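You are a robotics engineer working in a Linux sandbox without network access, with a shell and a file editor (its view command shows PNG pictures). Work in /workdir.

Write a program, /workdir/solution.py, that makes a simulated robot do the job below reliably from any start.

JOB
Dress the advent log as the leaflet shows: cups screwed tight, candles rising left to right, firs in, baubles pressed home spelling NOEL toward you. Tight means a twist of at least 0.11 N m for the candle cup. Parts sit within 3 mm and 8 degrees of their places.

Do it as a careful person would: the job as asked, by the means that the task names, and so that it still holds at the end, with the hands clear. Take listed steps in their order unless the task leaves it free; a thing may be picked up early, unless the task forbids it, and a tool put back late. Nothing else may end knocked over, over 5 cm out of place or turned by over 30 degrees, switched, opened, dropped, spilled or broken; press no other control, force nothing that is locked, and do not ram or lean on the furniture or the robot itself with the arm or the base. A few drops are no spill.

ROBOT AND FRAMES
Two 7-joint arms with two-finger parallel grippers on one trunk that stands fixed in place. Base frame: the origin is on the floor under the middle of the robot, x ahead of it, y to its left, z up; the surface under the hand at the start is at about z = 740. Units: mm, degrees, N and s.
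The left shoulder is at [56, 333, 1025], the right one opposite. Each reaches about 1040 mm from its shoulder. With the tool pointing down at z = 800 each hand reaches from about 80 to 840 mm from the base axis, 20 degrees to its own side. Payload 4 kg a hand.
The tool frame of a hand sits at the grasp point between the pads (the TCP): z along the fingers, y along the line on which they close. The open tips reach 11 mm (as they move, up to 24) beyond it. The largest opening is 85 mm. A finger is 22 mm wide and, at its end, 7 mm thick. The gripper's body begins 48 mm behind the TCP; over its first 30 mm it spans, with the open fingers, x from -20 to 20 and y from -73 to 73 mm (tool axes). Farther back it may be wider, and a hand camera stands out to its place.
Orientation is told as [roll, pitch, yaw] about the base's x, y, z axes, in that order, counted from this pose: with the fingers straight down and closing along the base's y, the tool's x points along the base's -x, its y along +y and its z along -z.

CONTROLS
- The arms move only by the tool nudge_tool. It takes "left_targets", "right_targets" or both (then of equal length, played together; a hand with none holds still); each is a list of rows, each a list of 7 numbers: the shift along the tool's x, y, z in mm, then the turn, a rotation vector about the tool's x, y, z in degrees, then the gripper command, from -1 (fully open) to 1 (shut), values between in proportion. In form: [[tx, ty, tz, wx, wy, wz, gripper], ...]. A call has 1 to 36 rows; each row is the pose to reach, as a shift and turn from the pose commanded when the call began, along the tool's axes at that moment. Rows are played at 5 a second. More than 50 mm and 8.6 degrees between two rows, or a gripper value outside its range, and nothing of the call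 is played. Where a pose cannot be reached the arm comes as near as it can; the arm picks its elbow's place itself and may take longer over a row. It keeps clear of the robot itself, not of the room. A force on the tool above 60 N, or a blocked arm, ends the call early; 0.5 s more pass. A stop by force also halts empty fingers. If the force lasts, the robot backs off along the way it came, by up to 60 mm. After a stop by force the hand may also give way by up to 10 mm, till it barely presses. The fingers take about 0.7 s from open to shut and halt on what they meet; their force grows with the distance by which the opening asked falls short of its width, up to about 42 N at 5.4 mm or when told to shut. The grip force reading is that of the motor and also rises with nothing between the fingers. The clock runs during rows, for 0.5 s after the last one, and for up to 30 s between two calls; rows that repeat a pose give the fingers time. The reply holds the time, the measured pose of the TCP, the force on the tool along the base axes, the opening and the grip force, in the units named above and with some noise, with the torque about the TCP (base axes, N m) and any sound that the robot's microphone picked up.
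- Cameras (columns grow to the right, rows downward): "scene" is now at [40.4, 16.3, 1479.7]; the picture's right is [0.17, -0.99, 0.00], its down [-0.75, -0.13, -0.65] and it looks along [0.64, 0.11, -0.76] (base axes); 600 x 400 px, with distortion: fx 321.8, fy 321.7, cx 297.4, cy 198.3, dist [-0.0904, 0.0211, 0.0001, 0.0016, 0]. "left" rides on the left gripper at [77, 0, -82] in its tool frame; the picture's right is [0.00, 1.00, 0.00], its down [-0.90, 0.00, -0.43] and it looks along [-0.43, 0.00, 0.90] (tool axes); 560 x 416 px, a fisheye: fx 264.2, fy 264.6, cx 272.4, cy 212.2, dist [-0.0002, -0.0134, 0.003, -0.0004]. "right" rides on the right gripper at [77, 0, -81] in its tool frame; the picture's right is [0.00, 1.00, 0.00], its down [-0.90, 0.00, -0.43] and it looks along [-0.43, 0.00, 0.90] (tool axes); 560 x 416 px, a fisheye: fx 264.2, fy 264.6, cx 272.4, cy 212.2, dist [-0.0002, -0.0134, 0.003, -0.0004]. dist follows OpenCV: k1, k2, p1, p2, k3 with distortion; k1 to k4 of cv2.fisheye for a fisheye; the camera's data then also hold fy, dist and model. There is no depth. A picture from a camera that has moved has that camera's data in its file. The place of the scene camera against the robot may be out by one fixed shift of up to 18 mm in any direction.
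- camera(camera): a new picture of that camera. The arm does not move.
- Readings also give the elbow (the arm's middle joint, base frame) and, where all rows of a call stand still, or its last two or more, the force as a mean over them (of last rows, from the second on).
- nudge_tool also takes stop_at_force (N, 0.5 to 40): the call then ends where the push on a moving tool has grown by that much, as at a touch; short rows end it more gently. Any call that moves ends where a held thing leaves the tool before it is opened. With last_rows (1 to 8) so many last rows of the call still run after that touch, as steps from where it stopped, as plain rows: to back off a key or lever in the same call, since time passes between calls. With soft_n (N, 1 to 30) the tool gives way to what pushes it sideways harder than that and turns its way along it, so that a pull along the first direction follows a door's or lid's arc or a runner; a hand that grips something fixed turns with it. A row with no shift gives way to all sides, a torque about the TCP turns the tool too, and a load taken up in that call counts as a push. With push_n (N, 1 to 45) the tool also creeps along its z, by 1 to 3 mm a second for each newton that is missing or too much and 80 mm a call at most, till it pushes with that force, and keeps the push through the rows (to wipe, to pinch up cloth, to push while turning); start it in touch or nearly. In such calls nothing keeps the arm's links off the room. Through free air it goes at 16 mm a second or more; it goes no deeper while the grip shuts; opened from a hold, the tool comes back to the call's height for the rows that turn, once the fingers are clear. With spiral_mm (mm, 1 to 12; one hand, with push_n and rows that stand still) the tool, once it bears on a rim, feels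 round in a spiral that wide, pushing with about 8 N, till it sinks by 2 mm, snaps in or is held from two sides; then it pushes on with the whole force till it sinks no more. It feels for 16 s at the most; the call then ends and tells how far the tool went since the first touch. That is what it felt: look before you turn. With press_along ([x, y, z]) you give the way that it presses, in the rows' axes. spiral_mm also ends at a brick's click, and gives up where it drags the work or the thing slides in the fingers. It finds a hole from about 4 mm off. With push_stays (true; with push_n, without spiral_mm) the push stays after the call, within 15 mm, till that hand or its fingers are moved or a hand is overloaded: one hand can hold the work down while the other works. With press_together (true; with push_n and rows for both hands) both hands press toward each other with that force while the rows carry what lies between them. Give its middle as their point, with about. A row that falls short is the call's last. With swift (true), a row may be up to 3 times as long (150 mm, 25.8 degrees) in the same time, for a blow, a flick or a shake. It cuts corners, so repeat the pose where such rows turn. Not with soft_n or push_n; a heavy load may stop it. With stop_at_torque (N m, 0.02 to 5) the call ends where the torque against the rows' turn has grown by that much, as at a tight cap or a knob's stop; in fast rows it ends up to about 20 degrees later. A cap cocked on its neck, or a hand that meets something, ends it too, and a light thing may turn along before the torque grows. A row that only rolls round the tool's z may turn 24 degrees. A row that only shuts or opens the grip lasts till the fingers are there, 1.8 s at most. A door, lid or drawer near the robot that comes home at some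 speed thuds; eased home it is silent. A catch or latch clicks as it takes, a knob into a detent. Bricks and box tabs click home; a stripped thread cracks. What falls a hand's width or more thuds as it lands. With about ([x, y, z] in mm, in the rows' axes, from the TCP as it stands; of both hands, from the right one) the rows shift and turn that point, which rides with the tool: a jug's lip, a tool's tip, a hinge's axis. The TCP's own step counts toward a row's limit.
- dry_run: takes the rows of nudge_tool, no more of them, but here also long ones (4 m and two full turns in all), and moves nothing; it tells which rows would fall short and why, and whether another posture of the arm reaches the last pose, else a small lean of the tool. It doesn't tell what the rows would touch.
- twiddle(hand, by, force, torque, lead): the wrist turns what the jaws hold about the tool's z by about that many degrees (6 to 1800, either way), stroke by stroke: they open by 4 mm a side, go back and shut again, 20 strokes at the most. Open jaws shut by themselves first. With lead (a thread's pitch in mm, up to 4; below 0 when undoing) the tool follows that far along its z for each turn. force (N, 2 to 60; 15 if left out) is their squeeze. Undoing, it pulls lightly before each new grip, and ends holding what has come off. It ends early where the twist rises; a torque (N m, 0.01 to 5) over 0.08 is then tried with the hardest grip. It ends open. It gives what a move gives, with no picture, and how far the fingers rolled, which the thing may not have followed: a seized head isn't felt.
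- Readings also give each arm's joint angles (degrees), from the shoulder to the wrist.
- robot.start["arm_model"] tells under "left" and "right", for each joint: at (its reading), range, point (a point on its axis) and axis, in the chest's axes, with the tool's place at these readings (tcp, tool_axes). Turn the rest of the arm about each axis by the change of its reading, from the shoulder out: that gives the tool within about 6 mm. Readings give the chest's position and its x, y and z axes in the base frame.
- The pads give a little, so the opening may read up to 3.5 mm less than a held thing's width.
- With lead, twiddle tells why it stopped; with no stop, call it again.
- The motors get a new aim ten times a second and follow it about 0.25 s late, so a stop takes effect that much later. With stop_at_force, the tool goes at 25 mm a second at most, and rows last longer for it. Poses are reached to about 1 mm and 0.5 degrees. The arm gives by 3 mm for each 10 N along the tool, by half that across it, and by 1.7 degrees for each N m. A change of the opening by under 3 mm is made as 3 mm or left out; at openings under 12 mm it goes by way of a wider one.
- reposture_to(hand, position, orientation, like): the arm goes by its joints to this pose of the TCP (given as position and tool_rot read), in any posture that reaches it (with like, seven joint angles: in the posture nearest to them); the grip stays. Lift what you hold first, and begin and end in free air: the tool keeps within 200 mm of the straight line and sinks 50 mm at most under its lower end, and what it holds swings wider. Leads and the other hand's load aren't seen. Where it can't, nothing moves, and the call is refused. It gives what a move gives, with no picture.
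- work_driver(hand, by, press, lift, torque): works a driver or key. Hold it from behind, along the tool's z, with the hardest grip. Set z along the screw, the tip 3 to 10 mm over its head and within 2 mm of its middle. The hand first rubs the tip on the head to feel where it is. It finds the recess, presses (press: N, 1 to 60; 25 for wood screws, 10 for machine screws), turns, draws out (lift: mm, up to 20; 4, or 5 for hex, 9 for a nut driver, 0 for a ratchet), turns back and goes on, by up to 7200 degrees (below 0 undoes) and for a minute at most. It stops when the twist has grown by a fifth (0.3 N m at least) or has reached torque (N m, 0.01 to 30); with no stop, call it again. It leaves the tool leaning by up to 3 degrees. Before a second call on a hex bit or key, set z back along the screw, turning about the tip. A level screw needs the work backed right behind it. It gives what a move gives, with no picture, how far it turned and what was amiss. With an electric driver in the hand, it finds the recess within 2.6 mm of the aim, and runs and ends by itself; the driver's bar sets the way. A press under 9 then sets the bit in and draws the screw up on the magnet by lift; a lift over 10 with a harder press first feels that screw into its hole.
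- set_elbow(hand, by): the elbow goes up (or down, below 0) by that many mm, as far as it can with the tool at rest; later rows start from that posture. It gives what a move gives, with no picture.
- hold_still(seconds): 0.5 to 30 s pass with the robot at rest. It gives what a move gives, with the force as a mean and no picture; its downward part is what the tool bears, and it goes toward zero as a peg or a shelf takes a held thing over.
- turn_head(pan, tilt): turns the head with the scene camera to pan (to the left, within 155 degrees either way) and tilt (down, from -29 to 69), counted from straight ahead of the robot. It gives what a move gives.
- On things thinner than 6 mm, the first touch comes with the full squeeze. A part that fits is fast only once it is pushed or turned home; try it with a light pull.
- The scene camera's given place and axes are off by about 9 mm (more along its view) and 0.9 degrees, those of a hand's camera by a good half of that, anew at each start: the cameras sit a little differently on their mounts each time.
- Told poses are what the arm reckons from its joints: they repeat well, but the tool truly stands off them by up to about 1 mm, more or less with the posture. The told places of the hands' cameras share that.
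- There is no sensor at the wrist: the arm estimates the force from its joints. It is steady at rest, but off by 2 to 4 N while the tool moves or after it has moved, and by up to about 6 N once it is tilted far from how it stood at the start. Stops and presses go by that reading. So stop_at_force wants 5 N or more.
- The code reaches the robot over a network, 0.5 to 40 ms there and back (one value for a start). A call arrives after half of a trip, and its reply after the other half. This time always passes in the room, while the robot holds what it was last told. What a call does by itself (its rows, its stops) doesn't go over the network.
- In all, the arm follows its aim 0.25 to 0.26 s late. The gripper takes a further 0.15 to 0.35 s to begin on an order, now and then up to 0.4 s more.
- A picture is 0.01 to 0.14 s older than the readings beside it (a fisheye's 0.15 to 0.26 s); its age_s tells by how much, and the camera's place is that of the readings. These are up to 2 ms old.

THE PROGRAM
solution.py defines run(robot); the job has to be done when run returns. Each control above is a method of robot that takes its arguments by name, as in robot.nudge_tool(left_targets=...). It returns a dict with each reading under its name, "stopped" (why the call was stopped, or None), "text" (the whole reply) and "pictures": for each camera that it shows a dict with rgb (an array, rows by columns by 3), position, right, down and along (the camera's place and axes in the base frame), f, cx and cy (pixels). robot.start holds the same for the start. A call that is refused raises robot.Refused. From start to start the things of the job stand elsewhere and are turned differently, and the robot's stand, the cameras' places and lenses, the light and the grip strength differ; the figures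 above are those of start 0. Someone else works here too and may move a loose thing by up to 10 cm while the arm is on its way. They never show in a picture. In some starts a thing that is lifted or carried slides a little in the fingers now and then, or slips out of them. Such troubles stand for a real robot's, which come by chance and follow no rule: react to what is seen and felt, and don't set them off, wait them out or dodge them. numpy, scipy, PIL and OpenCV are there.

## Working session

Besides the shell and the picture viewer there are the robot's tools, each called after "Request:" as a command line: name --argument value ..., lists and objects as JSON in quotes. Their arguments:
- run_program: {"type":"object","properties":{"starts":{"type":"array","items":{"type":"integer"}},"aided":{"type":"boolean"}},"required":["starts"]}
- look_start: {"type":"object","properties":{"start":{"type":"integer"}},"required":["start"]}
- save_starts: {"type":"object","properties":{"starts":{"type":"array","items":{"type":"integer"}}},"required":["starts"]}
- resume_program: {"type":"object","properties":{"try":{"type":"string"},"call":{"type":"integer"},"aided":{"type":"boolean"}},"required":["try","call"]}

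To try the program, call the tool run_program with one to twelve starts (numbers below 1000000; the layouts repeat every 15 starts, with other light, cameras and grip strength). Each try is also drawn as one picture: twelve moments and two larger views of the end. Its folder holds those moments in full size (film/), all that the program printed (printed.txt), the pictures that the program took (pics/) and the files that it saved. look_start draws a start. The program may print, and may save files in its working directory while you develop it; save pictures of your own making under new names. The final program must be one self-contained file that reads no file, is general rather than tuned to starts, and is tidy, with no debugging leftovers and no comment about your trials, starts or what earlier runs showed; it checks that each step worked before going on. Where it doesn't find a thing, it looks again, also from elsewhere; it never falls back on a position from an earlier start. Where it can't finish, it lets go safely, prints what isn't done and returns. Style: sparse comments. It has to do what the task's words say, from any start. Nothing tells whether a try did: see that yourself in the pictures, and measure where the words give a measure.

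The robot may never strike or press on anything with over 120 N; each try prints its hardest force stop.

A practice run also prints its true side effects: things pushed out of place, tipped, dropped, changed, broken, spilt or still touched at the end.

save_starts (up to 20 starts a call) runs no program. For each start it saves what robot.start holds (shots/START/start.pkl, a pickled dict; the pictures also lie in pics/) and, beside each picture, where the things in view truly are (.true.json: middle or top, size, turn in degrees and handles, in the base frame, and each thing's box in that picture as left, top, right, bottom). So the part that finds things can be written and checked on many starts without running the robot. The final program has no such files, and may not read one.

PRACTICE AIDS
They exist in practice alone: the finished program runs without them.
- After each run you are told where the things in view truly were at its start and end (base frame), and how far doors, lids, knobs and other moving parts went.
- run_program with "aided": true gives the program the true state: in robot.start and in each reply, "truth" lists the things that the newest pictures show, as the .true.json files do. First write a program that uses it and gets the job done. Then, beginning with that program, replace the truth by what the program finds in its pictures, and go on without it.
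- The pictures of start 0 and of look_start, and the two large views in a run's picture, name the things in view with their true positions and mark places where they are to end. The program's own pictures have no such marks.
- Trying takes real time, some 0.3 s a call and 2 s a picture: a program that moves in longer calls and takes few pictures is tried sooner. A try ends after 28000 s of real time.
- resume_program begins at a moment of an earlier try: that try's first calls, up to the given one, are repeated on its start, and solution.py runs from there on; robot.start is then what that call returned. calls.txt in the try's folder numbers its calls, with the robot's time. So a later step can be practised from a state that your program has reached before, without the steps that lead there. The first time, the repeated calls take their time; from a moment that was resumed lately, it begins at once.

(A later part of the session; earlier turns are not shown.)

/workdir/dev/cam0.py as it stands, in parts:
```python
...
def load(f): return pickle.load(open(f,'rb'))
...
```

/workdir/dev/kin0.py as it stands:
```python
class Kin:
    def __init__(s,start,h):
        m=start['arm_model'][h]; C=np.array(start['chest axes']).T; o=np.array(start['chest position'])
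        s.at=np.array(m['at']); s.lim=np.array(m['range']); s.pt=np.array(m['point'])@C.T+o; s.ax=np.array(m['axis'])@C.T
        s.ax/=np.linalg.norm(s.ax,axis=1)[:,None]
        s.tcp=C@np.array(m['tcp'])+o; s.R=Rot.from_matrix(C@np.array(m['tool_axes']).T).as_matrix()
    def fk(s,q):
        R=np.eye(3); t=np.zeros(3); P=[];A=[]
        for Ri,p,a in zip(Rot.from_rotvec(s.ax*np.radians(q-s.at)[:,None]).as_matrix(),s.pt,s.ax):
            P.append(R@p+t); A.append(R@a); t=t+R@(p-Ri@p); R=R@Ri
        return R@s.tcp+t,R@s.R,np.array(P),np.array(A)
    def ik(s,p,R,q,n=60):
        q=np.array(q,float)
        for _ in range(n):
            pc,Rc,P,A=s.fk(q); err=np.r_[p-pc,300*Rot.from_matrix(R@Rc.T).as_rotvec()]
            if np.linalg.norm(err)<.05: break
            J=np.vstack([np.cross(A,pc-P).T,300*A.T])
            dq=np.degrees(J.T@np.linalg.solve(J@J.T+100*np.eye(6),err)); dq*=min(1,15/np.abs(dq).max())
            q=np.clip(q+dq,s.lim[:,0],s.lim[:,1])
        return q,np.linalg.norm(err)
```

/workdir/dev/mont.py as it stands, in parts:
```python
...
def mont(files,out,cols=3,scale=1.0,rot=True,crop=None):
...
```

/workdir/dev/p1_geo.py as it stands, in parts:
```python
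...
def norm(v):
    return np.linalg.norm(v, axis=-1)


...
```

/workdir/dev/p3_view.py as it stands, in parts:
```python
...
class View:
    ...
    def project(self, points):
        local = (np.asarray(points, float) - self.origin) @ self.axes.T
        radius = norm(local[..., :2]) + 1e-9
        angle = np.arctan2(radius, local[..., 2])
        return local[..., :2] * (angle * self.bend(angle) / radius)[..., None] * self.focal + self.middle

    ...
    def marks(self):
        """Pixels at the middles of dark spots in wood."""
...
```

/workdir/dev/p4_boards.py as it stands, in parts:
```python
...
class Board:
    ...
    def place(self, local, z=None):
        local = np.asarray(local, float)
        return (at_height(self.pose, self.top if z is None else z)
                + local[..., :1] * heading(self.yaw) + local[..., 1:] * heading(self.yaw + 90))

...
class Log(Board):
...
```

View /workdir/runs/011_start16/film.png

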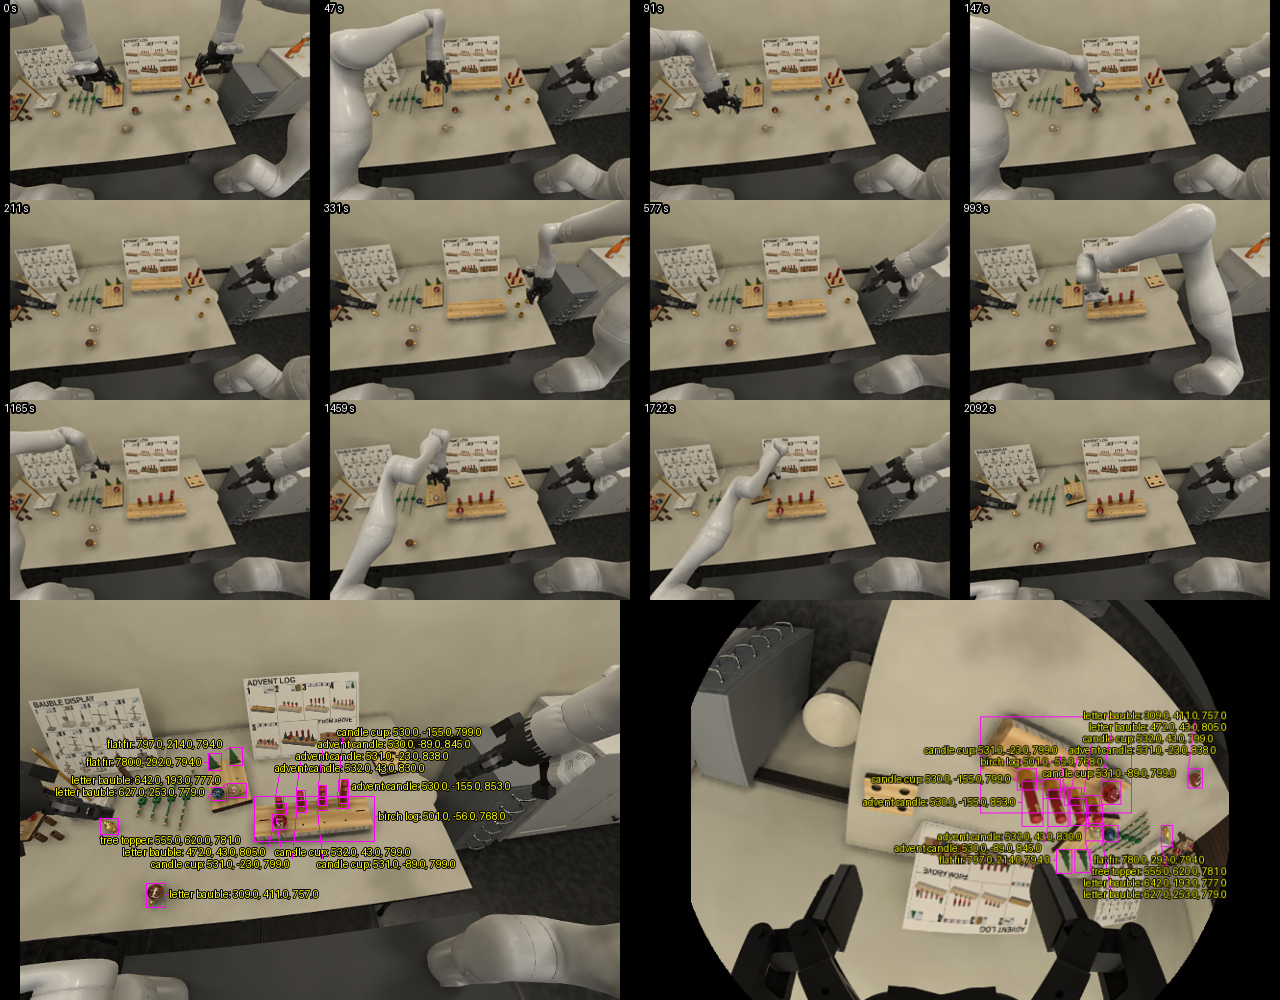

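```bash
cd /workdir; cut -c1-200 runs/011_start20/printed.txt | grep -v "survey\|pick rack is not\|twiddle" | head -170
```

```text
finding the log: the holes of the log were not seen well enough
[32 68s] mount left [4.29, 4.03, 8.24, 0.52, 0.29, 0.41] [703.  -82.1 -76.7] err [  1.    0.9 179.3]
finding the log: the holes of the log were not seen well enough
[61 131s] mount left [4.35, 4.19, 8.15, 0.59, 0.24, 0.42] [702.8 -82.3 -76.6] err [  0.8   0.7 179.4]
[73 160s] mount right [0.99, -4.41, -10.11, 0.08, -0.05, 0.03] [700.1 -85.3 -76. ] err [  -1.9   -2.3 -180. ]
[75 170s] == placing the log
[85 201s] take bauble L [488.3 120.6 769.5] -72 err [ 0.3 -1.2  0.2] tilt 62/62 yaw 108/108 m 0.91
[99 231s] take cup  [ 546.1 -296.6  767.5] 50 err [ 1.1 -3.6  0. ] tilt 0/0 yaw -90/-106 m 0.96
[113 259s] take cup  [ 552.6 -189.1  767.5] 50 err [ 1.6 -3.1  0. ] tilt 0/0 yaw -90/163 m 0.95
placing the log: the left fingers closed to 0 mm instead of 6 mm
placing the log: the left fingers closed to 0 mm instead of 6 mm
[167 361s]     nudge_tool  [464.4 -79.8 810.7] stopped in row 14 (right hand): the held thing left the tool; the commanded pose is now the mea
[167 361s] slid 16 [array([1.8, 1.4, 0.3]), array([-0.5,  0.7,  1.1])] [5.2, 0.0]
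[195 416s] slid 6 [array([0.7, 5.7, 0.4]), array([ 4.2, -3. ,  0. ])] [5.6, 5.6]
[223 480s]     nudge_tool  [586.  -34.6 813. ] stopped in row 9 (left hand): the held thing left the tool; the commanded pose is now the measu
[223 480s] slid 16 [array([ 0.4, -0.8, -1.2]), array([-0.3,  0.7,  0.3])] [0.0, 5.6]
[252 552s]     nudge_tool  [570.9 -16.4 812.5] stopped in row 8 (left hand): the held thing left the tool; the commanded pose is now the measu
[252 552s] slid 12 [array([0.2, 0.7, 0. ]), array([-1.9, -0.3,  0. ])] [0.0, 5.6]
[281 625s]     nudge_tool  [518.6  28.  813.1] stopped in row 8 (left hand): the held thing left the tool; the commanded pose is now the measu
[281 625s] slid 9 [array([ 0.2, -0.4, -1.7]), array([-1.3, -0.6,  0.5])] [0.0, 5.6]
[310 696s] slid 6 [array([ 4.8,  1.8, -0.4]), array([-2.8, -1. , -0.2])] [5.6, 5.6]
placing the log: the log does not come to its place
[326 731s] == looking at the log
[333 754s] mount left [5.11, 4.42, 8.43, 0.67, 0.12, 0.37] [489.8 -79.6 -92.8] err [-0.2 -0.6  0.2]
[343 783s] mount right [5.56, -3.43, -8.43, 0.08, -0.58, 0.12] [489.7 -80.  -92.6] err [-0.3 -1.   0.4]
[345 792s] == cup 1
[351 805s] take cup  [ 421.9 -326.8  767.5] -30 err [-0.1  0.2  0. ] tilt 0/0 yaw -90/60 m 0.97
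[357 814s] hold err [-0.1 -1.  -0.6] tilt 0/0 yaw -90/60 gap 30.0
[361 819s] touch -0.3 [489.8 -80.3 -92.6] err [-0.2 -1.3  0.4]
[361 819s] in -0.3 [0.1 0.3]
[365 914s] == cup 2
[372 932s] take cup  [ 428.5 -403.3  767.5] -30 err [-0.5 -0.3  0. ] tilt 0/0 yaw -90/157 m 0.97
[378 941s] hold err [ 0.6 -1.  -0.8] tilt 0/1 yaw -90/157 gap 29.6
[382 946s] touch -0.3 [490.  -80.7 -92.8] err [ 0.  -1.7  0.2]
[382 946s] in -0.3 [0.4 0.4]
[386 1041s] == cup 3
[394 1061s] take cup  [ 493.3 -347.4  767.5] -30 err [-0.7 -0.4  0. ] tilt 0/0 yaw -90/-105 m 0.97
[402 1072s] hold err [ 0.6 -0.9 -0.3] tilt 0/0 yaw -90/-105 gap 29.6
[404 1075s] touch 0.1 [490.  -79.8 -92.8] err [-0.  -0.8  0.2]
[404 1075s] in 0.1 [ 0.3 -0.3]
[408 1168s] == cup 4
[416 1190s] take cup  [ 605.4 -354.   767.5] -30 err [-0.6 -1.   0. ] tilt 0/0 yaw -90/-103 m 0.97
[422 1198s] hold err [-0.3 -0.7  0.5] tilt 0/1 yaw -90/-103 gap 29.6
[426 1203s] touch 0.2 [489.6 -79.7 -92.7] err [-0.4 -0.7  0.3]
[426 1203s] in 0.2 [ 0.3 -0.4]
[430 1295s] == candle 4
[438 1315s] read 4 0.67 err [ 0.3 -0.4 -0.5] tilt 0/0 yaw -78/-80
[439 1316s] take candle  [ 770.3 -390.4  836. ] 12 err [ 0.3 -0.4 -0.5] tilt 0/0 yaw -78/-80 m 0.96
[445 1324s] hold err [ 0.6 -1.1  0.6] tilt 0/1 yaw -92/-94 gap 22.0
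[449 1330s] touch 0.2 [490.3 -80.2 -92.7] err [ 0.3 -1.2  0.3]
[449 1330s] in 0.2 [-0.1  0.3]
[451 1333s] == candle 3
[461 1359s] read 3 0.45 err [ 0. -1.  0.] tilt 0/0 yaw -79/-80
[462 1360s] take candle  [ 696. -339.  821.] 11 err [ 0. -1.  0.] tilt 0/0 yaw -79/-80 m 0.96
[470 1371s] hold err [ 0.7 -1.  -0.2] tilt 0/0 yaw -93/-93 gap 22.0
[473 1376s] touch 0.3 [490.  -80.2 -92.7] err [ 0.  -1.2  0.3]
[473 1376s] in 0.3 [0.4 0.7]
[475 1379s] == candle 2
[485 1404s] read 2 0.43 err [-0.1 -0.7 -0.5] tilt 0/0 yaw -80/-80
[486 1405s] take candle  [ 758.9 -327.7  806. ] 10 err [-0.1 -0.7 -0.5] tilt 0/0 yaw -80/-80 m 0.96
[493 1416s] hold err [ 0.1 -0.4  0.3] tilt 0/0 yaw -93/-93 gap 22.0
[496 1420s] touch 0.5 [490.2 -80.4 -92.7] err [ 0.2 -1.4  0.3]
[496 1420s] in 0.5 [ 0. -0.]
[498 1424s] == candle 1
[508 1449s] read 1 0.51 err [-0.2 -1.   0. ] tilt 0/0 yaw -81/-80
[509 1450s] take candle  [ 706.8 -402.   791. ] 9 err [-0.2 -1.   0. ] tilt 0/0 yaw -81/-80 m 0.95
[517 1462s] hold err [ 0.2 -0.7  0.5] tilt 0/0 yaw -92/-91 gap 22.0
[521 1467s] touch 0.3 [489.9 -80.4 -92.6] err [-0.1 -1.4  0.4]
[521 1467s] in 0.3 [0.4 0.5]
[523 1470s] == fir 2
[570 1604s] == fir 1
[616 1739s] == bauble N
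[623 1763s] read N 0.70 err [-0.2 -0.8  0.5] tilt 0/0 yaw -90/-91
[624 1764s] take bauble N [666.2 176.2 797. ] 0 err [-0.2 -0.8  0.5] tilt 0/0 yaw -90/-91 m 0.00
[630 1773s] hold err [ 0.2 -0.1  0.4] tilt 0/0 yaw -93/-94 gap 44.8
[632 1777s] touch 1.1 [490.  -79.7 -92.8] err [ 0.  -0.7  0.2]
[633 1779s]     nudge_tool 20 [462.1  20.8 822.2] heard: snap
[633 1779s] in 0.1 [0.4 0. ]
[635 1782s] == bauble O
[648 1821s] take bauble O [473.7 298.2 768.6] -86 err [ 0.7 -0.8  0.1] tilt 61/62 yaw 95/94 m 0.97
[655 1835s] hold err [0.2 0.3 0.1] tilt 0/1 yaw -89/-89 gap 44.8
[659 1840s] touch 0.6 [669.3 211.5 -90.8] err [ 0.3 -0.5  0.2]
[660 1842s] in 0.3 [0.9 0.1]
[664 1850s] read O 0.57 err [0.7 0.4 0.5] tilt 0/0 yaw -89/-89
[665 1851s] take bauble O [593.1 247.7 797. ] -7 err [0.7 0.4 0.5] tilt 0/0 yaw -89/-89 m 0.97
[671 1861s] hold err [ 0.8 -0.  -0.4] tilt 0/1 yaw -93/-93 gap 44.8
[675 1866s] touch 13.5 [490.3 -79.7 -92.7] err [ 0.3 -0.7  0.3]
[676 1868s]     nudge_tool 10 [459.4 -45.1 822.2] the left tool went since the first touch: [-1.0, -0.5, -0.9]|heard: snap|stopped in row 3 (left hand): it sank and bears again, or is held from two si
[677 1870s] in -0.2 [ 0.7 -0.1]
[679 1874s] == bauble E
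[691 1896s] take bauble E [619.6 310.1 769.5] -79 err [ 0.8 -1.2 -0.3] tilt 91/91 yaw -49/123 m 0.71
[705 1926s] take bauble E [483.1 330.9 768.6] 93 err [ 0.8 -0.1  0.2] tilt 60/62 yaw -86/-104 m 0.85
[713 1938s] hold err [ 0.1  3.  -3.9] tilt 0/0 yaw -89/-99 gap 44.4
[715 1941s] touch 9.6 [669.2 210.9 -90.8] err [ 0.2 -1.1  0.2]
[716 1958s]     nudge_tool 10 [592.6 243.5 803.1] the left tool went since the first touch: [-2.0, 0.3, -2.9]
[717 1960s] in 6.5 [-1.5  0.4]
bauble E: the bauble E is no longer where it was seen
[735 1992s] take bauble E [604.1 356.8 769.4] -90 err [ 0.  -1.6 -0.6] tilt 74/76 yaw 90/-140 m 0.93
[753 2029s] take bauble E [484.2 342.3 768.6] 91 err [0.5 0.2 0.1] tilt 61/62 yaw -89/58 m 0.89
[761 2040s] hold err [-0.1  0.5  0.2] tilt 0/2 yaw -91/73 gap 44.8
[763 2044s] touch 0.5 [670.8 210.  -90.5] err [-0.2  0.  -0.5]
[764 2046s] in 0.5 [ 0.7 -0.1]
[768 2053s] read E 0.16 err [ 1.4 -0.5  0.5] tilt 0/0 yaw -91/72
[769 2054s] take bauble E [594.7 244.5 797. ] -1 err [ 1.4 -0.5  0.5] tilt 0/0 yaw -91/72 m 0.89
[775 2064s] hold err [ 0.6 -0.1 -0.5] tilt 0/3 yaw -93/71 gap 44.4
[778 2068s] touch 13.6 [490.2 -79.4 -92.7] err [ 0.2 -0.4  0.3]
[779 2085s]     nudge_tool 10 [ 454.3 -113.8  832.5] the left tool went since the first touch: [-1.4, -3.3, -2.8]
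[782 2088s] hold err [ 1.6 -0.5 -2.4] tilt 0/9 yaw -93/70 gap 44.4
[786 2093s] touch 10.8 [489.8 -79.3 -92.6] err [-0.2 -0.3  0.4]
[787 2110s]     nudge_tool 10 [ 451.4 -114.2  830.8] the left tool went since the first touch: [-3.9, -2.9, -1.9]
[790 2114s] hold err [ 0.8 -1.6 -4.5] tilt 0/10 yaw -93/70 gap 44.4
[794 2119s] touch 8.8 [489.9 -79.4 -92.6] err [-0.1 -0.4  0.4]
[795 2136s]     nudge_tool 10 [ 452.3 -113.   828.4] the left tool went since the first touch: [-4.4, -3.3, -2.4]
[797 2139s] in -2.6 [  3. -13.]
[799 2143s] == bauble L
[804 2164s]     reposture_to  [ 370.2  379.3 1090.4] 
[814 2185s] take bauble L [388.9 343.6 768.6] 91 err [0.1 0.4 0.3] tilt 62/62 yaw -89/-90 m 0.91
[820 2194s] hold err [ 0.3  1.8 -3.5] tilt 0/2 yaw -90/-90 gap 44.4
[823 2199s] touch -1.4 [670.9 209.5 -90.5] err [-0.1 -0.5 -0.5]
[824 2201s] in -3.1 [1.  0.6]
[828 2208s] read L 0.62 err [1.  0.2 0.5] tilt 0/0 yaw -91/-90
[829 2209s] take bauble L [595.4 244.2 797. ] -1 err [1.  0.2 0.5] tilt 0/0 yaw -91/-90 m 0.91
[835 2220s] hold err [ 0.5 -0.1  0.1] tilt 0/0 yaw -93/-92 gap 44.8
[839 2225s] touch 1.4 [490.1 -79.4 -92.6] err [ 0.1 -0.4  0.4]
[840 2227s]     nudge_tool 20 [ 453.1 -177.1  821.9] heard: snap
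[840 2227s] in -0.3 [ 0.8 -0.4]
[847 2242s] end
```

```bash
cd /workdir/dev; cat lib.py dv.py tr.py c6.py c7.py mont.py build.sh; ls; ls ../runs; ls ../runs/011_start20 | head -40
```

```text
import glob,os
for _f in sorted(glob.glob('/workdir/dev/p[0-9]_*.py')): exec(compile(open(_f).read(),_f,'exec'))
from dv import *
from tr import *
import pickle,cv2,numpy as np
def D(n,run='010'): return pickle.load(open(f'/workdir/runs/{run}_start{n}/data.pkl','rb'))
def sheet(ims,out='/workdir/v/a.png',cols=4,scale=1,names=None):
    L=[]
    for i,im in enumerate(ims):
        im=np.clip(im,0,255).astype(np.uint8)
        if im.ndim==2: im=np.dstack([im]*3)
        im=cv2.resize(np.ascontiguousarray(im[...,::-1]),None,fx=scale,fy=scale,interpolation=cv2.INTER_AREA if scale<1 else cv2.INTER_CUBIC)
        if names: cv2.putText(im,str(names[i]),(3,14),0,0.5,(0,255,255),1)
        L.append(im)
    H=max(i.shape[0] for i in L);W=max(i.shape[1] for i in L)
    L=[cv2.copyMakeBorder(i,0,H-i.shape[0],0,W-i.shape[1],0) for i in L]
    while len(L)%cols: L.append(np.zeros_like(L[0]))
    cv2.imwrite(out,np.vstack([np.hstack(L[j:j+cols]) for j in range(0,len(L),cols)]))
import json,pickle,numpy as np
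def truth(n):
    T={}
    for c in ('scene','left','right'):
        for t in json.load(open(f'/workdir/shots/{n%15}/pics/000_{c}.true.json'))['things']: T[(t['name'],tuple(t['centre']))]=t
    return list(T.values())
def of(T,name): return [t for t in T if t['name']==name]
from lib import *
M=pickle.load(open('mounts.pkl','rb'))
def VW(n,k):
    P=D(n)[k]; return View(P,M[n,P['hand']])
def patch(V,c,ex,ey,w,h,res=0.2,img=None):
    u,v=np.meshgrid(np.arange(-w/2,w/2+1e-6,res),np.arange(h/2,-h/2-1e-6,-res))
    X=c+u[...,None]*ex+v[...,None]*ey
    return V.at(np.exp(V.logs)*190 if img is None else img,X)
def grid(im,res=0.2,step=10):
    im=im.copy(); h,w=im.shape[:2]; s=int(step/res)
    for y in range((h//2)%s,h,s):
        for x in range((w//2)%s,w,s): im[max(y-1,0):y+1,max(x-1,0):x+1]=(0,255,255)
    return im
if __name__=='__main__':
  ims=[]
  for n in (16,28):
    T=D(n)['T']; V=VW(n,'fir'); t=of(T,'flat fir')[0]
    ims.append(grid(patch(V,vec(*t['centre']),heading(t['yaw']),UP,70,110)))
  for n,k,i in ((16,'cup0',0),(16,'cup1',1),(28,'cal_right1',1)):
    T=D(n)['T']; V=VW(n,k); c=vec(*of(T,'candle cup')[i]['centre']); a=unit(c-V.origin); ex=unit(np.cross(a,UP))
    ims.append(grid(patch(V,c,ex,np.cross(ex,a),70,110)))
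  for n in (16,20):
    T=D(n)['T']; V=VW(n,'crack2')
    for t in of(T,'advent candle')[:]:
        if n==20 and t['size'][2]>70: continue
        c=vec(*t['centre']); ex=unit(np.cross(c-V.origin,UP)); ims.append(grid(patch(V,at_height(c,806),ex,UP,70,110)))
  sheet(ims,cols=5)
from lib import *
from c6 import VW
import time
np.set_printoptions(precision=1,suppress=True,linewidth=170)
rng=np.random.default_rng(0)
def overlay(V,th,z=3,pad=25):
    px=V.project(th.body()); lo=np.clip(px.min(0)-pad,0,V.size).astype(int); hi=np.clip(px.max(0)+pad,0,V.size).astype(int)
    im=np.ascontiguousarray(np.clip(np.exp(V.logs[lo[1]:hi[1],lo[0]:hi[0]])*190,0,255).astype(np.uint8))
    z=min(z,300/max(im.shape[:2])); im=cv2.resize(im,None,fx=z,fy=z,interpolation=cv2.INTER_CUBIC)
    for s in th.solids()+([th.sphere()] if isinstance(th,Bauble) else []):
        h=cv2.convexHull(np.round((((V.project(s)-lo+.5)*z-.5)*16)).astype(np.int32)); cv2.polylines(im,[h],True,(0,255,255),1,cv2.LINE_AA,4)
    return im[::-1,::-1]
if __name__=='__main__':
  ims=[]
  for n in (16,19,20,28):
    d=D(n); T=d['T']; t0=time.time()
    for i in (0,1):
        c=vec(*of(T,'candle cup')[i]['centre']); V=VW(n,f'cup{i}')
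        th=Cup(at_height(c+rng.normal(0,4,3),740)).fit([V]); print(n,'cup',(th.foot-c)[:2],'%.2f %.2f'%(th.match,th.cover),end='; ')
    if n in(16,28): ims.append(overlay(V,th))
    for t in of(T,'flat fir'):
        c=vec(*t['centre']); vs=[VW(n,'fir'),VW(n,'rack')]
        th=Fir(at_height(c+rng.normal(0,3,3),748),turn([0,0,t['yaw']-90+3])); th.pieces=Fir.crown; th.fit(vs,turns=(0,0,5)); print('fir',(th.foot-c)[:2],round(wrap(azimuth(th.front)-t['yaw']+90),1),'%.2f %.2f'%(th.match,th.cover),end='; ')
    if n in(16,28): ims.append(overlay(vs[0],th))
    print()
    vs=[VW(n,'crack'),VW(n,'crack2')]; C=of(T,'advent candle')
    cs=[Candle(at_height(vec(*t['centre'])+rng.normal(0,2,3),744),None,t['size'][2],12) for t in C]
    for _ in range(2):
      for th in cs: th.fit(vs,(5,5,0),hidden=[o.solids() for o in cs if o is not th])
    for th,t in zip(cs,C): print('   candle',(th.foot-t['centre'])[:2],'%.2f %.2f'%(th.match,th.cover),end='')
    if n in(16,28): ims.append(overlay(vs[1],cs[2]))
    print()
    for i,t in enumerate(of(T,'letter bauble')):
        tl=t['tilt']; pin=heading(t['yaw']+(180 if tl>90 else 0))*np.sin(np.radians(tl))-UP*np.cos(np.radians(tl)); c=vec(*t['centre'])-11*pin
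        vs=[VW(n,k) for k in d if k.startswith(f'bau{i}')]
        th=Bauble(at_height(c+rng.normal(0,2,3),790.5 if tl<5 else 762.5),'N'); cir=[th.circle(v) for v in vs]; th.fit_ball(vs)
        print('   ball',th.middle-c,*['%s %.2f'%(x-c,s) for x,s in cir],end='')
        if tl>5:
            th.find_pin(vs); print(' tilt',tl,round(th.tilt,1),'az',round(wrap(azimuth(-th.axis)-azimuth(pin)),1),'%.2f %.2f'%(th.match,th.cover),end='')
        print()
        if n in(16,28): ims+=[overlay(v,th) for v in vs]
    print('  t',round(time.time()-t0,1))
  sheet(ims,cols=7,scale=0.9)
import sys,cv2,numpy as np
def mont(files,out,cols=3,scale=1.0,rot=True,crop=None):
    ims=[]
    for f in files:
        im=cv2.imread(f)
        if crop: im=im[crop[1]:crop[3],crop[0]:crop[2]]
        if rot: im=cv2.rotate(im,cv2.ROTATE_180)
        im=cv2.resize(im,None,fx=scale,fy=scale,interpolation=cv2.INTER_CUBIC)
        cv2.putText(im,f.split('/')[-1][:-4],(4,16),0,0.55,(0,255,255),1)
        ims.append(im)
    H=max(i.shape[0] for i in ims);W=max(i.shape[1] for i in ims)
    ims=[cv2.copyMakeBorder(i,0,H-i.shape[0],0,W-i.shape[1],0) for i in ims]
    while len(ims)%cols: ims.append(np.zeros_like(ims[0]))
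    cv2.imwrite(out,np.vstack([np.hstack(ims[j:j+cols]) for j in range(0,len(ims),cols)]))
if __name__=='__main__':
    import argparse
    a=argparse.ArgumentParser(); a.add_argument('f',nargs='+'); a.add_argument('-o',default='/workdir/v/a.png'); a.add_argument('-c',type=int,default=3); a.add_argument('-s',type=float,default=1); a.add_argument('-n',action='store_true'); a.add_argument('-k',default=None)
    a=a.parse_args(); mont(a.f,a.o,a.c,a.s,not a.n,a.k and list(map(int,a.k.split(','))))
#!/bin/bash
cd /workdir/dev; cat p[0-9]_*.py "$@" > /workdir/solution.py; python3 -m py_compile /workdir/solution.py && python3 -m pyflakes /workdir/solution.py 2>/dev/null; wc -l /workdir/solution.py
base0.py
build.sh
c1.py
c10.py
c11.py
c2.py
c3.py
c4.py
c5.py
c6.py
c7.py
c8.py
c9.py
cam0.py
d1.py
dbg.py
dv.py
e1.py
e2.py
e3.py
e4.py
e5.py
e6.py
kin0.py
lib.py
mock.py
mont.py
mounts.pkl
p1_geo.py
p2_arm.py
p3_view.py
p4_boards.py
p5_things.py
p6_table.py
p7_hand.py
p8_job.py
tr.py
002_start2
003_start0
004_start2
005_start2
006_start10
006_start2
007_start0
008_start0
009_start16
009_start19
009_start20
009_start28
010_start16
010_start19
010_start20
010_start28
011_start16
011_start20
calls.txt
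ck_bauble_E.pkl
ck_bauble_L.pkl
ck_bauble_N.pkl
ck_bauble_O.pkl
ck_candle_1.pkl
ck_candle_2.pkl
ck_candle_3.pkl
ck_candle_4.pkl
ck_cup_1.pkl
ck_cup_2.pkl
ck_cup_3.pkl
ck_cup_4.pkl
ck_fir_1.pkl
ck_fir_2.pkl
ck_looking_at_the_log.pkl
ck_placing_the_log.pkl
film
film.png
pics
printed.txt
solution.py
```

```bash
cd /workdir/runs/011_start20; ls pics | grep png | head -12 | tr '\n' ' '; python3 /workdir/dev/mont.py $(ls pics/*left.png | sed -n '3,4p') pics/357_right.png pics/445_right.png pics/630_left.png pics/713_left.png -c 3 -s 0.9
```

```text
000_left.png 000_right.png 000_scene.png 006_left.png 007_right.png 013_left.png 015_left.png 017_left.png 020_left.png 028_left.png 029_right.png 035_left.png [ WARN:0@0.033] global loadsave.cpp:275 findDecoder imread_('pics/357_right.png'): can't open/read file: check file path/integrity
Traceback (most recent call last):
  File "/workdir/dev/mont.py", line 18, in <module>
    a=a.parse_args(); mont(a.f,a.o,a.c,a.s,not a.n,a.k and list(map(int,a.k.split(','))))
                      ~~~~^^^^^^^^^^^^^^^^^^^^^^^^^^^^^^^^^^^^^^^^^^^^^^^^^^^^^^^^^^^^^^^
  File "/workdir/dev/mont.py", line 8, in mont
    im=cv2.resize(im,None,fx=scale,fy=scale,interpolation=cv2.INTER_CUBIC)
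cv2.error: OpenCV(4.12.0) /io/opencv/modules/imgproc/src/resize.cpp:4208: error: (-215:Assertion failed) !ssize.empty() in function 'resize'
```

View /workdir/v/a.png

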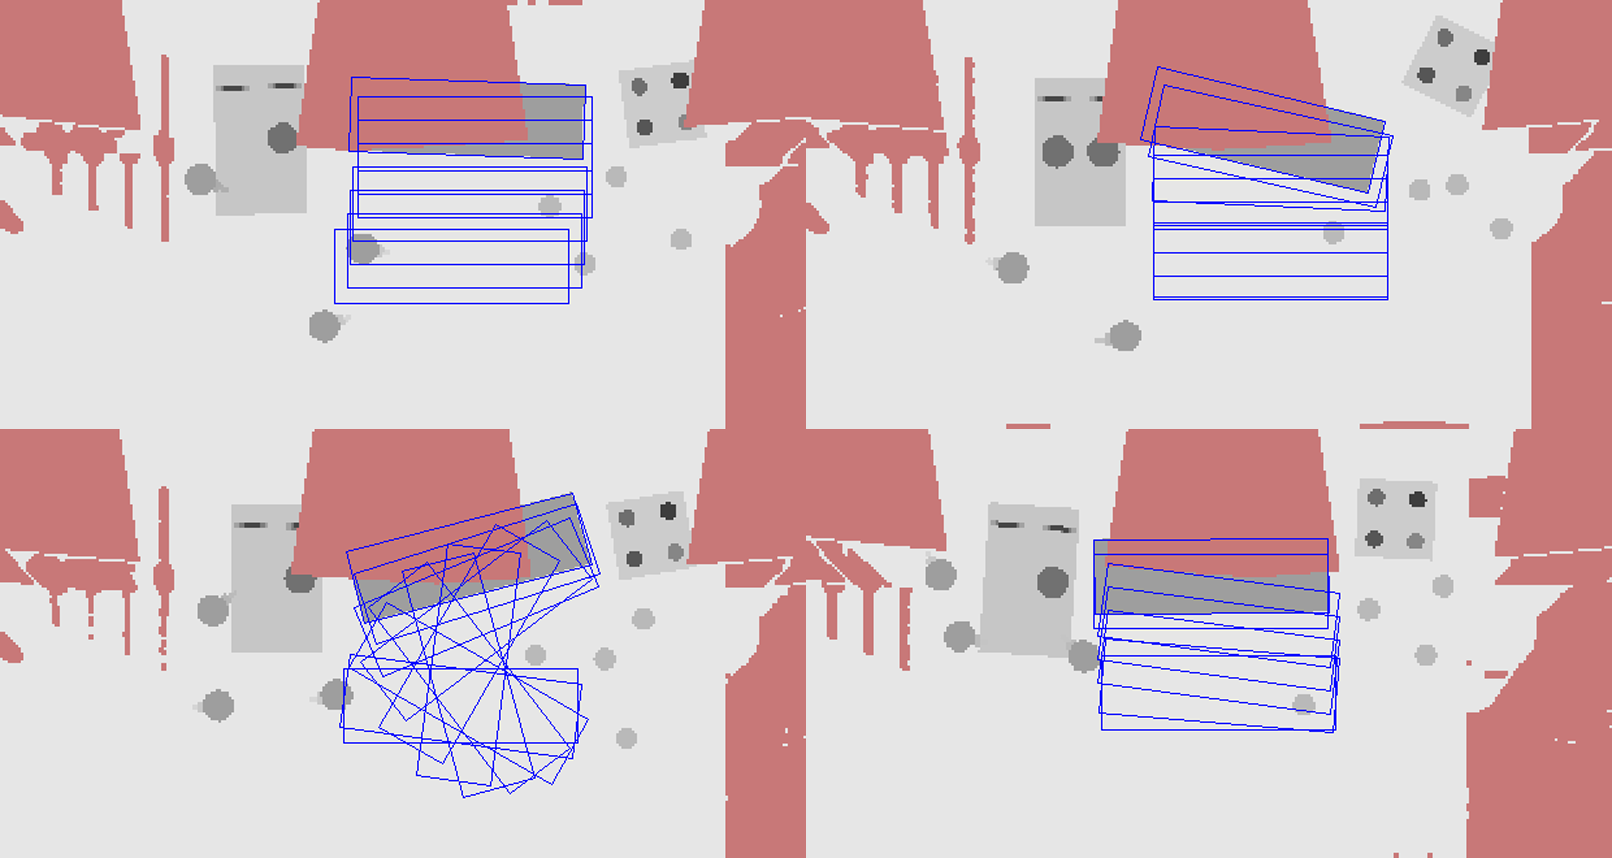

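```bash
cd /workdir/runs/011_start20; ls pics | grep png | sed 's/.png//' | tr '\n' ' ' | cut -c1-2600; echo; sed -n '355,359p' calls.txt | cut -c1-150
```

```text
000_left 000_right 000_scene 006_left 007_right 013_left 015_left 017_left 020_left 028_left 029_right 035_left 037_left 039_left 042_left 051_right 053_right 055_right 058_right 064_left 065_right 072_left 074_left 076_left 079_left 087_right 089_right 091_right 093_right 097_left 098_right 103_left 107_left 124_right 140_right 158_left 168_left 169_right 172_left 182_left 183_right 188_left 194_right 210_left 211_right 216_left 224_right 240_left 241_right 246_left 256_right 273_left 274_right 279_left 287_right 304_left 305_right 310_left 318_right 335_left 336_right 341_left 349_right 370_left 371_right 374_left 377_left 379_left 385_right 387_right 390_right 393_left 394_right 397_right 404_right 415_left 416_right 419_right 427_right 439_left 440_right 443_right 453_right 463_left 464_right 467_right 474_right 486_left 487_right 490_right 492_right 499_right 510_left 511_right 514_right 516_right 525_right 534_left 535_right 538_right 540_right 549_right 558_left 559_right 562_right 564_right 573_right 583_left 584_right 588_left 594_left 595_right 598_left 603_left 604_right 607_left 612_left 613_right 617_left 622_left 623_right 626_left 631_left 632_right 635_left 641_left 642_right 646_left 651_left 652_right 655_left 660_left 661_right 664_left 669_left 670_right 673_left 679_left 680_right 683_left 690_left 699_left 700_right 704_left 707_left 715_left 725_left 732_left 744_left 745_right 747_left 749_left 751_left 763_left 765_left 775_left 783_left 789_left 790_right 792_left 794_left 796_left 811_left 814_left 824_left 831_left 838_left 845_left 853_left 870_left 871_right 875_left 877_left 884_left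 892_left 899_left 910_left 911_right 

355 811.1 s nudge_tool
356 814.3 s nudge_tool
357 814.3 s camera
358 815.5 s nudge_tool
359 816.4 s nudge_tool
```

```bash
cd /workdir/dev; cat > rp.py <<'E'
import glob,json,cv2,re,numpy as np,functools
@functools.lru_cache(None)
def index(run):
    d=f'/workdir/runs/{run}'
    calls=[int(l.split()[0]) for l in open(d+'/calls.txt') if l.split() and l.split()[-1]=='camera']
    fs=sorted([f for f in glob.glob(d+'/pics/*.png') if '/000_' not in f],key=lambda f:int(f.split('/')[-1].split('_')[0]))
    assert len(calls)>=len(fs),(len(calls),len(fs))
    return dict(zip(calls[len(calls)-len(fs):],fs))
def pfile(run,call): return index(run)[call]
def pic(run,call):
    f=pfile(run,call); P=json.load(open(f[:-4]+'.json')); P={k:(np.array(v) if isinstance(v,list) else v) for k,v in P.items()}
    P['rgb']=cv2.imread(f)[...,::-1]; P['hand']=f[:-4].split('_')[-1]; return P
def mounts(run):
    M={}
    for l in open(f'/workdir/runs/{run}/printed.txt'):
        m=re.search(r'mount (\w+) (\[.*?\])',l)
        if m: M[m[1]]=np.array(eval(m[2]))
    return M
if __name__=='__main__':
    import sys; from mont import mont
    import argparse
    a=argparse.ArgumentParser(); a.add_argument('run'); a.add_argument('calls',type=int,nargs='*'); a.add_argument('-c',type=int,default=3); a.add_argument('-s',type=float,default=1); a.add_argument('-k',default=None)
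    a=a.parse_args()
    if not a.calls: print(' '.join('%d%s'%(c,f.split('_')[-1][0]) for c,f in index(a.run).items()))
    else: mont([pfile(a.run,c) for c in a.calls],'/workdir/v/a.png',a.c,a.s,True,a.k and list(map(int,a.k.split(','))))
E
echo 'from rp import *
def RV(run,call):
    P=pic(run,call); return View(P,mounts(run).get(P["hand"],np.zeros(6)))' >> lib.py
python3 rp.py 011_start20 | cut -c1-200;  python3 rp.py 011_start20 7 11 357 445 630 713 -s 0.9; ls ../runs/011_start20/pics | grep -c true
```

```text
4l 5r 9l 11l 13l 15l 21l 22r 26l 28l 30l 32l 38r 40r 42r 44r 49l 50r 55l 57l 59l 61l 67r 69r 71r 73r 76l 77r 81l 84l 98r 112r 128l 138l 139r 141l 151l 152r 156l 162r 176l 177r 181l 189r 204l 205r 209l
0Traceback (most recent call last):
  File "/workdir/dev/rp.py", line 25, in <module>
    else: mont([pfile(a.run,c) for c in a.calls],'/workdir/v/a.png',a.c,a.s,True,a.k and list(map(int,a.k.split(','))))
                ~~~~~^^^^^^^^^
  File "/workdir/dev/rp.py", line 9, in pfile
    def pfile(run,call): return index(run)[call]
                                ~~~~~~~~~~^^^^^^
KeyError: 7
```

```bash
cd /workdir/dev; python3 rp.py 011_start20 11 15 357 445 630 713 -s 0.9
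```

```text
(no output)
```

View /workdir/v/a.png

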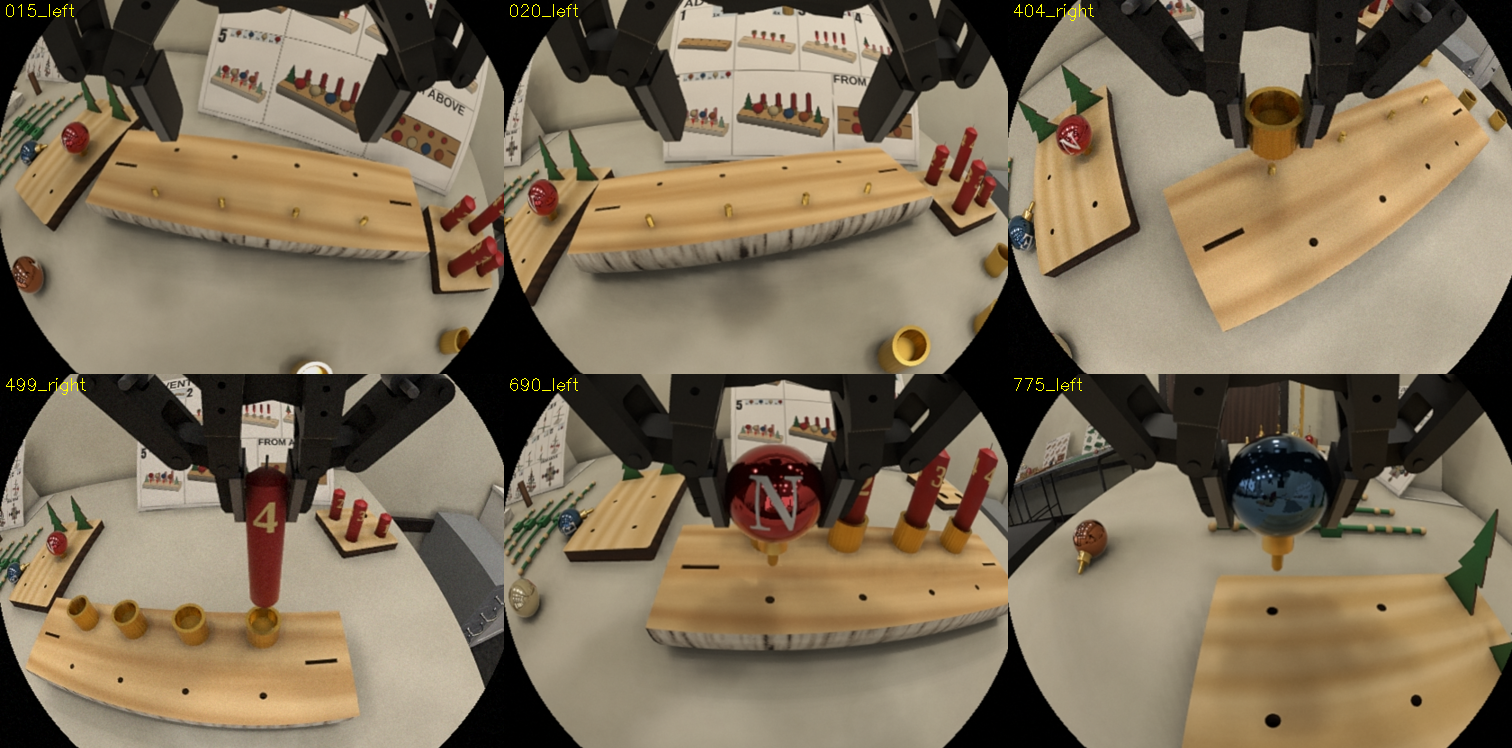

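```bash
cd /workdir/dev; cat > f1.py <<'E'
from lib import *
np.set_printoptions(precision=2,suppress=True,linewidth=200)
for run,pose,calls in (('011_start20',(702,-83,104),(4,5,9,11,13,15,38,40,42,44)),('011_start16',(716,-80,-92),None)):
    calls=calls or [c for c in index(run) if c<30]
    log=Log(*pose)
    for c in calls:
        V=RV(run,c); px=V.marks(); out=[]
        for nm,pl,z in (('h',Log.holes,785),('s',Log.studs,790)):
            P=V.project(log.place(pl,z)); row=[]
            for p in P:
                d=norm(px-p) if len(px) else np.array([99]); u,v=np.round(p).astype(int)
                if not(5<u<555 and 5<v<410): continue
                box=(slice(v-3,v+4),slice(u-3,u+4)); 
                row.append('%s%.1f/%.2f'%('*' if d.min()<5 else ' ',V.light[box].min(),V.yellow[box].max()))
            out.append(nm+' '+' '.join(row))
        print(run[-2:],c,'d%3d'%norm(V.origin-log.place((0,0))),' | '.join(out))
E
python3 f1.py
```

```text
20 4 d738 h  -1.7/0.25  -0.1/0.30  -0.2/0.32  -0.3/0.35 | s  -0.1/0.35  -0.2/0.38  -0.2/0.42  -0.3/0.42
20 5 d652 h  -0.3/0.29  -0.3/0.31  -0.3/0.32  -0.4/0.34 | s *-0.8/0.48  -0.5/0.47  -0.3/0.40  -0.5/0.44
20 9 d288 h *-1.5/0.76 *-1.5/0.80 *-1.8/0.99 *-1.7/0.79 | s  -0.4/0.61  -0.5/0.66  -0.8/0.67  -0.8/0.67
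20 11 d230 h *-2.1/0.92 *-1.7/0.74 *-1.9/0.90 *-1.7/0.88 | s  -0.9/0.84  -1.1/0.82  -0.6/0.69  -0.8/0.74
20 13 d210 h *-1.7/0.73 *-1.5/0.61 *-1.5/0.67 *-1.2/0.62 | s  -0.7/0.72  -0.6/0.78  -0.5/0.68  -1.3/0.71
20 15 d222 h *-1.3/0.65 *-1.4/0.73 *-1.2/0.57 *-1.4/0.69 | s  -0.4/0.66 *-0.7/0.81  -0.6/0.66  -0.6/0.68
20 38 d310 h *-1.9/0.92 *-1.0/0.47 *-2.2/0.94 *-1.4/0.72 | s *-0.6/0.69 *-1.2/0.97  -0.6/0.65  -0.5/0.70
20 40 d246 h *-1.3/0.55 *-1.8/0.74 *-1.8/0.70 *-2.0/0.82 | s  -0.9/0.78 *-1.2/0.98  -0.8/0.79  -0.8/0.71
20 42 d221 h *-2.1/0.91 *-2.2/0.90 *-2.2/0.97 *-2.2/0.78 | s  -0.8/0.68  -0.9/0.83  -1.1/0.90  -1.0/0.86
20 44 d242 h *-0.8/0.44 *-1.1/0.56 *-1.7/0.78 *-1.5/0.70 | s *-0.5/0.63  -0.5/0.65  -0.6/0.72  -0.7/0.74
16 5 d752 h  -0.2/0.29  -0.1/0.30  -0.2/0.31  -0.3/0.33 | s  -0.3/0.41  -0.3/0.41  -0.2/0.37  -0.2/0.35
16 6 d656 h *-0.6/0.38  -0.2/0.30 *-0.6/0.39 *-0.6/0.42 | s  -0.7/0.52  -0.3/0.42  -0.3/0.45  -0.3/0.41
16 10 d310 h *-2.0/1.01 *-1.5/0.78 *-1.9/1.07 *-1.7/1.01 | s  -0.5/0.56  -0.5/0.59  -0.7/0.71  -0.3/0.54
16 12 d255 h *-2.1/0.96 *-1.7/0.85 *-2.2/0.97 *-2.2/1.08 | s *-0.5/0.59  -0.6/0.64  -0.7/0.73  -0.7/0.74
16 14 d237 h *-1.1/0.58 *-2.1/1.02 *-1.6/0.65 *-1.9/0.90 | s  -0.4/0.56 *-0.5/0.66  -0.5/0.69  -0.6/0.71
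16 16 d250 h *-1.5/0.76 *-1.8/1.00 *-2.1/1.01 *-2.1/1.02 | s  -0.3/0.47  -0.4/0.56  -0.4/0.55  -0.6/0.64
16 22 d303 h *-1.3/0.65 *-2.0/1.06 *-1.8/0.92 *-2.0/1.10 | s  -0.6/0.61 *-0.6/0.65  -0.9/0.76  -0.8/0.79
16 24 d240 h *-2.0/0.93 *-1.9/0.80 *-2.3/1.03 *-2.3/1.04 | s  -0.8/0.76  -0.8/0.81  -0.7/0.78  -0.5/0.63
16 26 d216 h *-3.1/0.68 *-2.2/0.90 *-2.5/0.94 *-2.5/0.83 | s  -1.0/0.98  -0.7/0.82  -0.7/0.81  -0.7/0.69
16 28 d235 h *-1.6/0.77 *-1.9/0.95 *-1.7/0.80 *-1.6/0.89 | s  -0.6/0.63  -0.4/0.63  -0.4/0.60  -0.4/0.58
```

```bash
cd /workdir/dev; python3 rp.py 011_start20 | tr ' ' '\n' | awk '$1+0>520 && $1+0<545' | tr '\n' ' '; python3 rp.py 011_start20 $(python3 rp.py 011_start20 | tr ' ' '\n' | awk '$1+0>523 && $1+0<540 {print $1+0}' | head -3) -s 0.9; cat mock.py | head -80
```

```text
527l 528r 531l 537l 538r 541l import pickle, json, sys, numpy as np, runpy
from scipy.spatial.transform import Rotation as Rot
exec(open('/workdir/dev/base0.py').read().split('class X')[0]); exec(open('/workdir/dev/kin0.py').read())
class Mock:
    class Refused(Exception): pass
    def __init__(s,n):
        s.start=pickle.load(open(f'/workdir/shots/{n}/start.pkl','rb'))
        T={}
        for c in ('scene','left','right'):
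            for t in json.load(open(f'/workdir/shots/{n}/pics/000_{c}.true.json'))['things']: T[(t['name'],tuple(t['centre']))]=t
        s.start['truth']=list(T.values()); s.st=dict(s.start); s.t=0; s.short=0; s.rep=0
        s.K={h:Kin(s.start,h) for h in('left','right')}; s.q={h:s.K[h].at.copy() for h in s.K}; s.cmd={h:s.K[h].fk(s.q[h])[:2] for h in s.K}
    def out(s):
        for h in s.K:
            p,R,_,_=s.K[h].fk(s.q[h]); s.st[h+'_position']=p.tolist(); s.st[h+'_tool_rot']=Rot.from_matrix(R@R0).as_euler('xyz',degrees=True).tolist(); s.st[h+'_joint angles']=s.q[h].round(1).tolist()
        s.st['time']=s.t; return dict(s.st)
    def nudge_tool(s,**k):
        for h in s.K:
            if h+'_targets' in k:
                rows=np.array(k[h+'_targets']); assert len(rows)<=36; p0,Ra=s.cmd[h]; prev=np.zeros(7)
                for r in rows:
                    assert np.linalg.norm(r[:3]-prev[:3])<=50 and np.linalg.norm(torv(rv(prev[3:6]).T@rv(r[3:6])))<=8.6; prev=r
                    p,R=p0+Ra@r[:3],Ra@rv(r[3:6]); s.q[h],e=s.K[h].ik(p,R,s.q[h],40)
                s.cmd[h]=(p,R); s.t+=.2*len(rows)+.5; s.st[h+'_finger_gap']=(1-r[6])*42.5
                if e>3: s.short+=1; print('  mock short',h,p.round(),round(e),s.q[h].round())
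        return s.out()
    def reposture_to(s,hand,position,orientation,like=None):
        s.rep+=1; s.q[hand],e=s.K[hand].ik(np.array(position),ori(*orientation),like); s.cmd[hand]=(np.array(position),ori(*orientation)); print('  mock reposture',np.round(like),s.q[hand].round()); return s.out()
    def camera(s,camera): return s.out()
if __name__=='__main__':
    import os; os.chdir('/tmp'); run=runpy.run_path('/workdir/solution.py')['run']
    for n in map(int,sys.argv[1:]): print('==',n); run(Mock(n))
```

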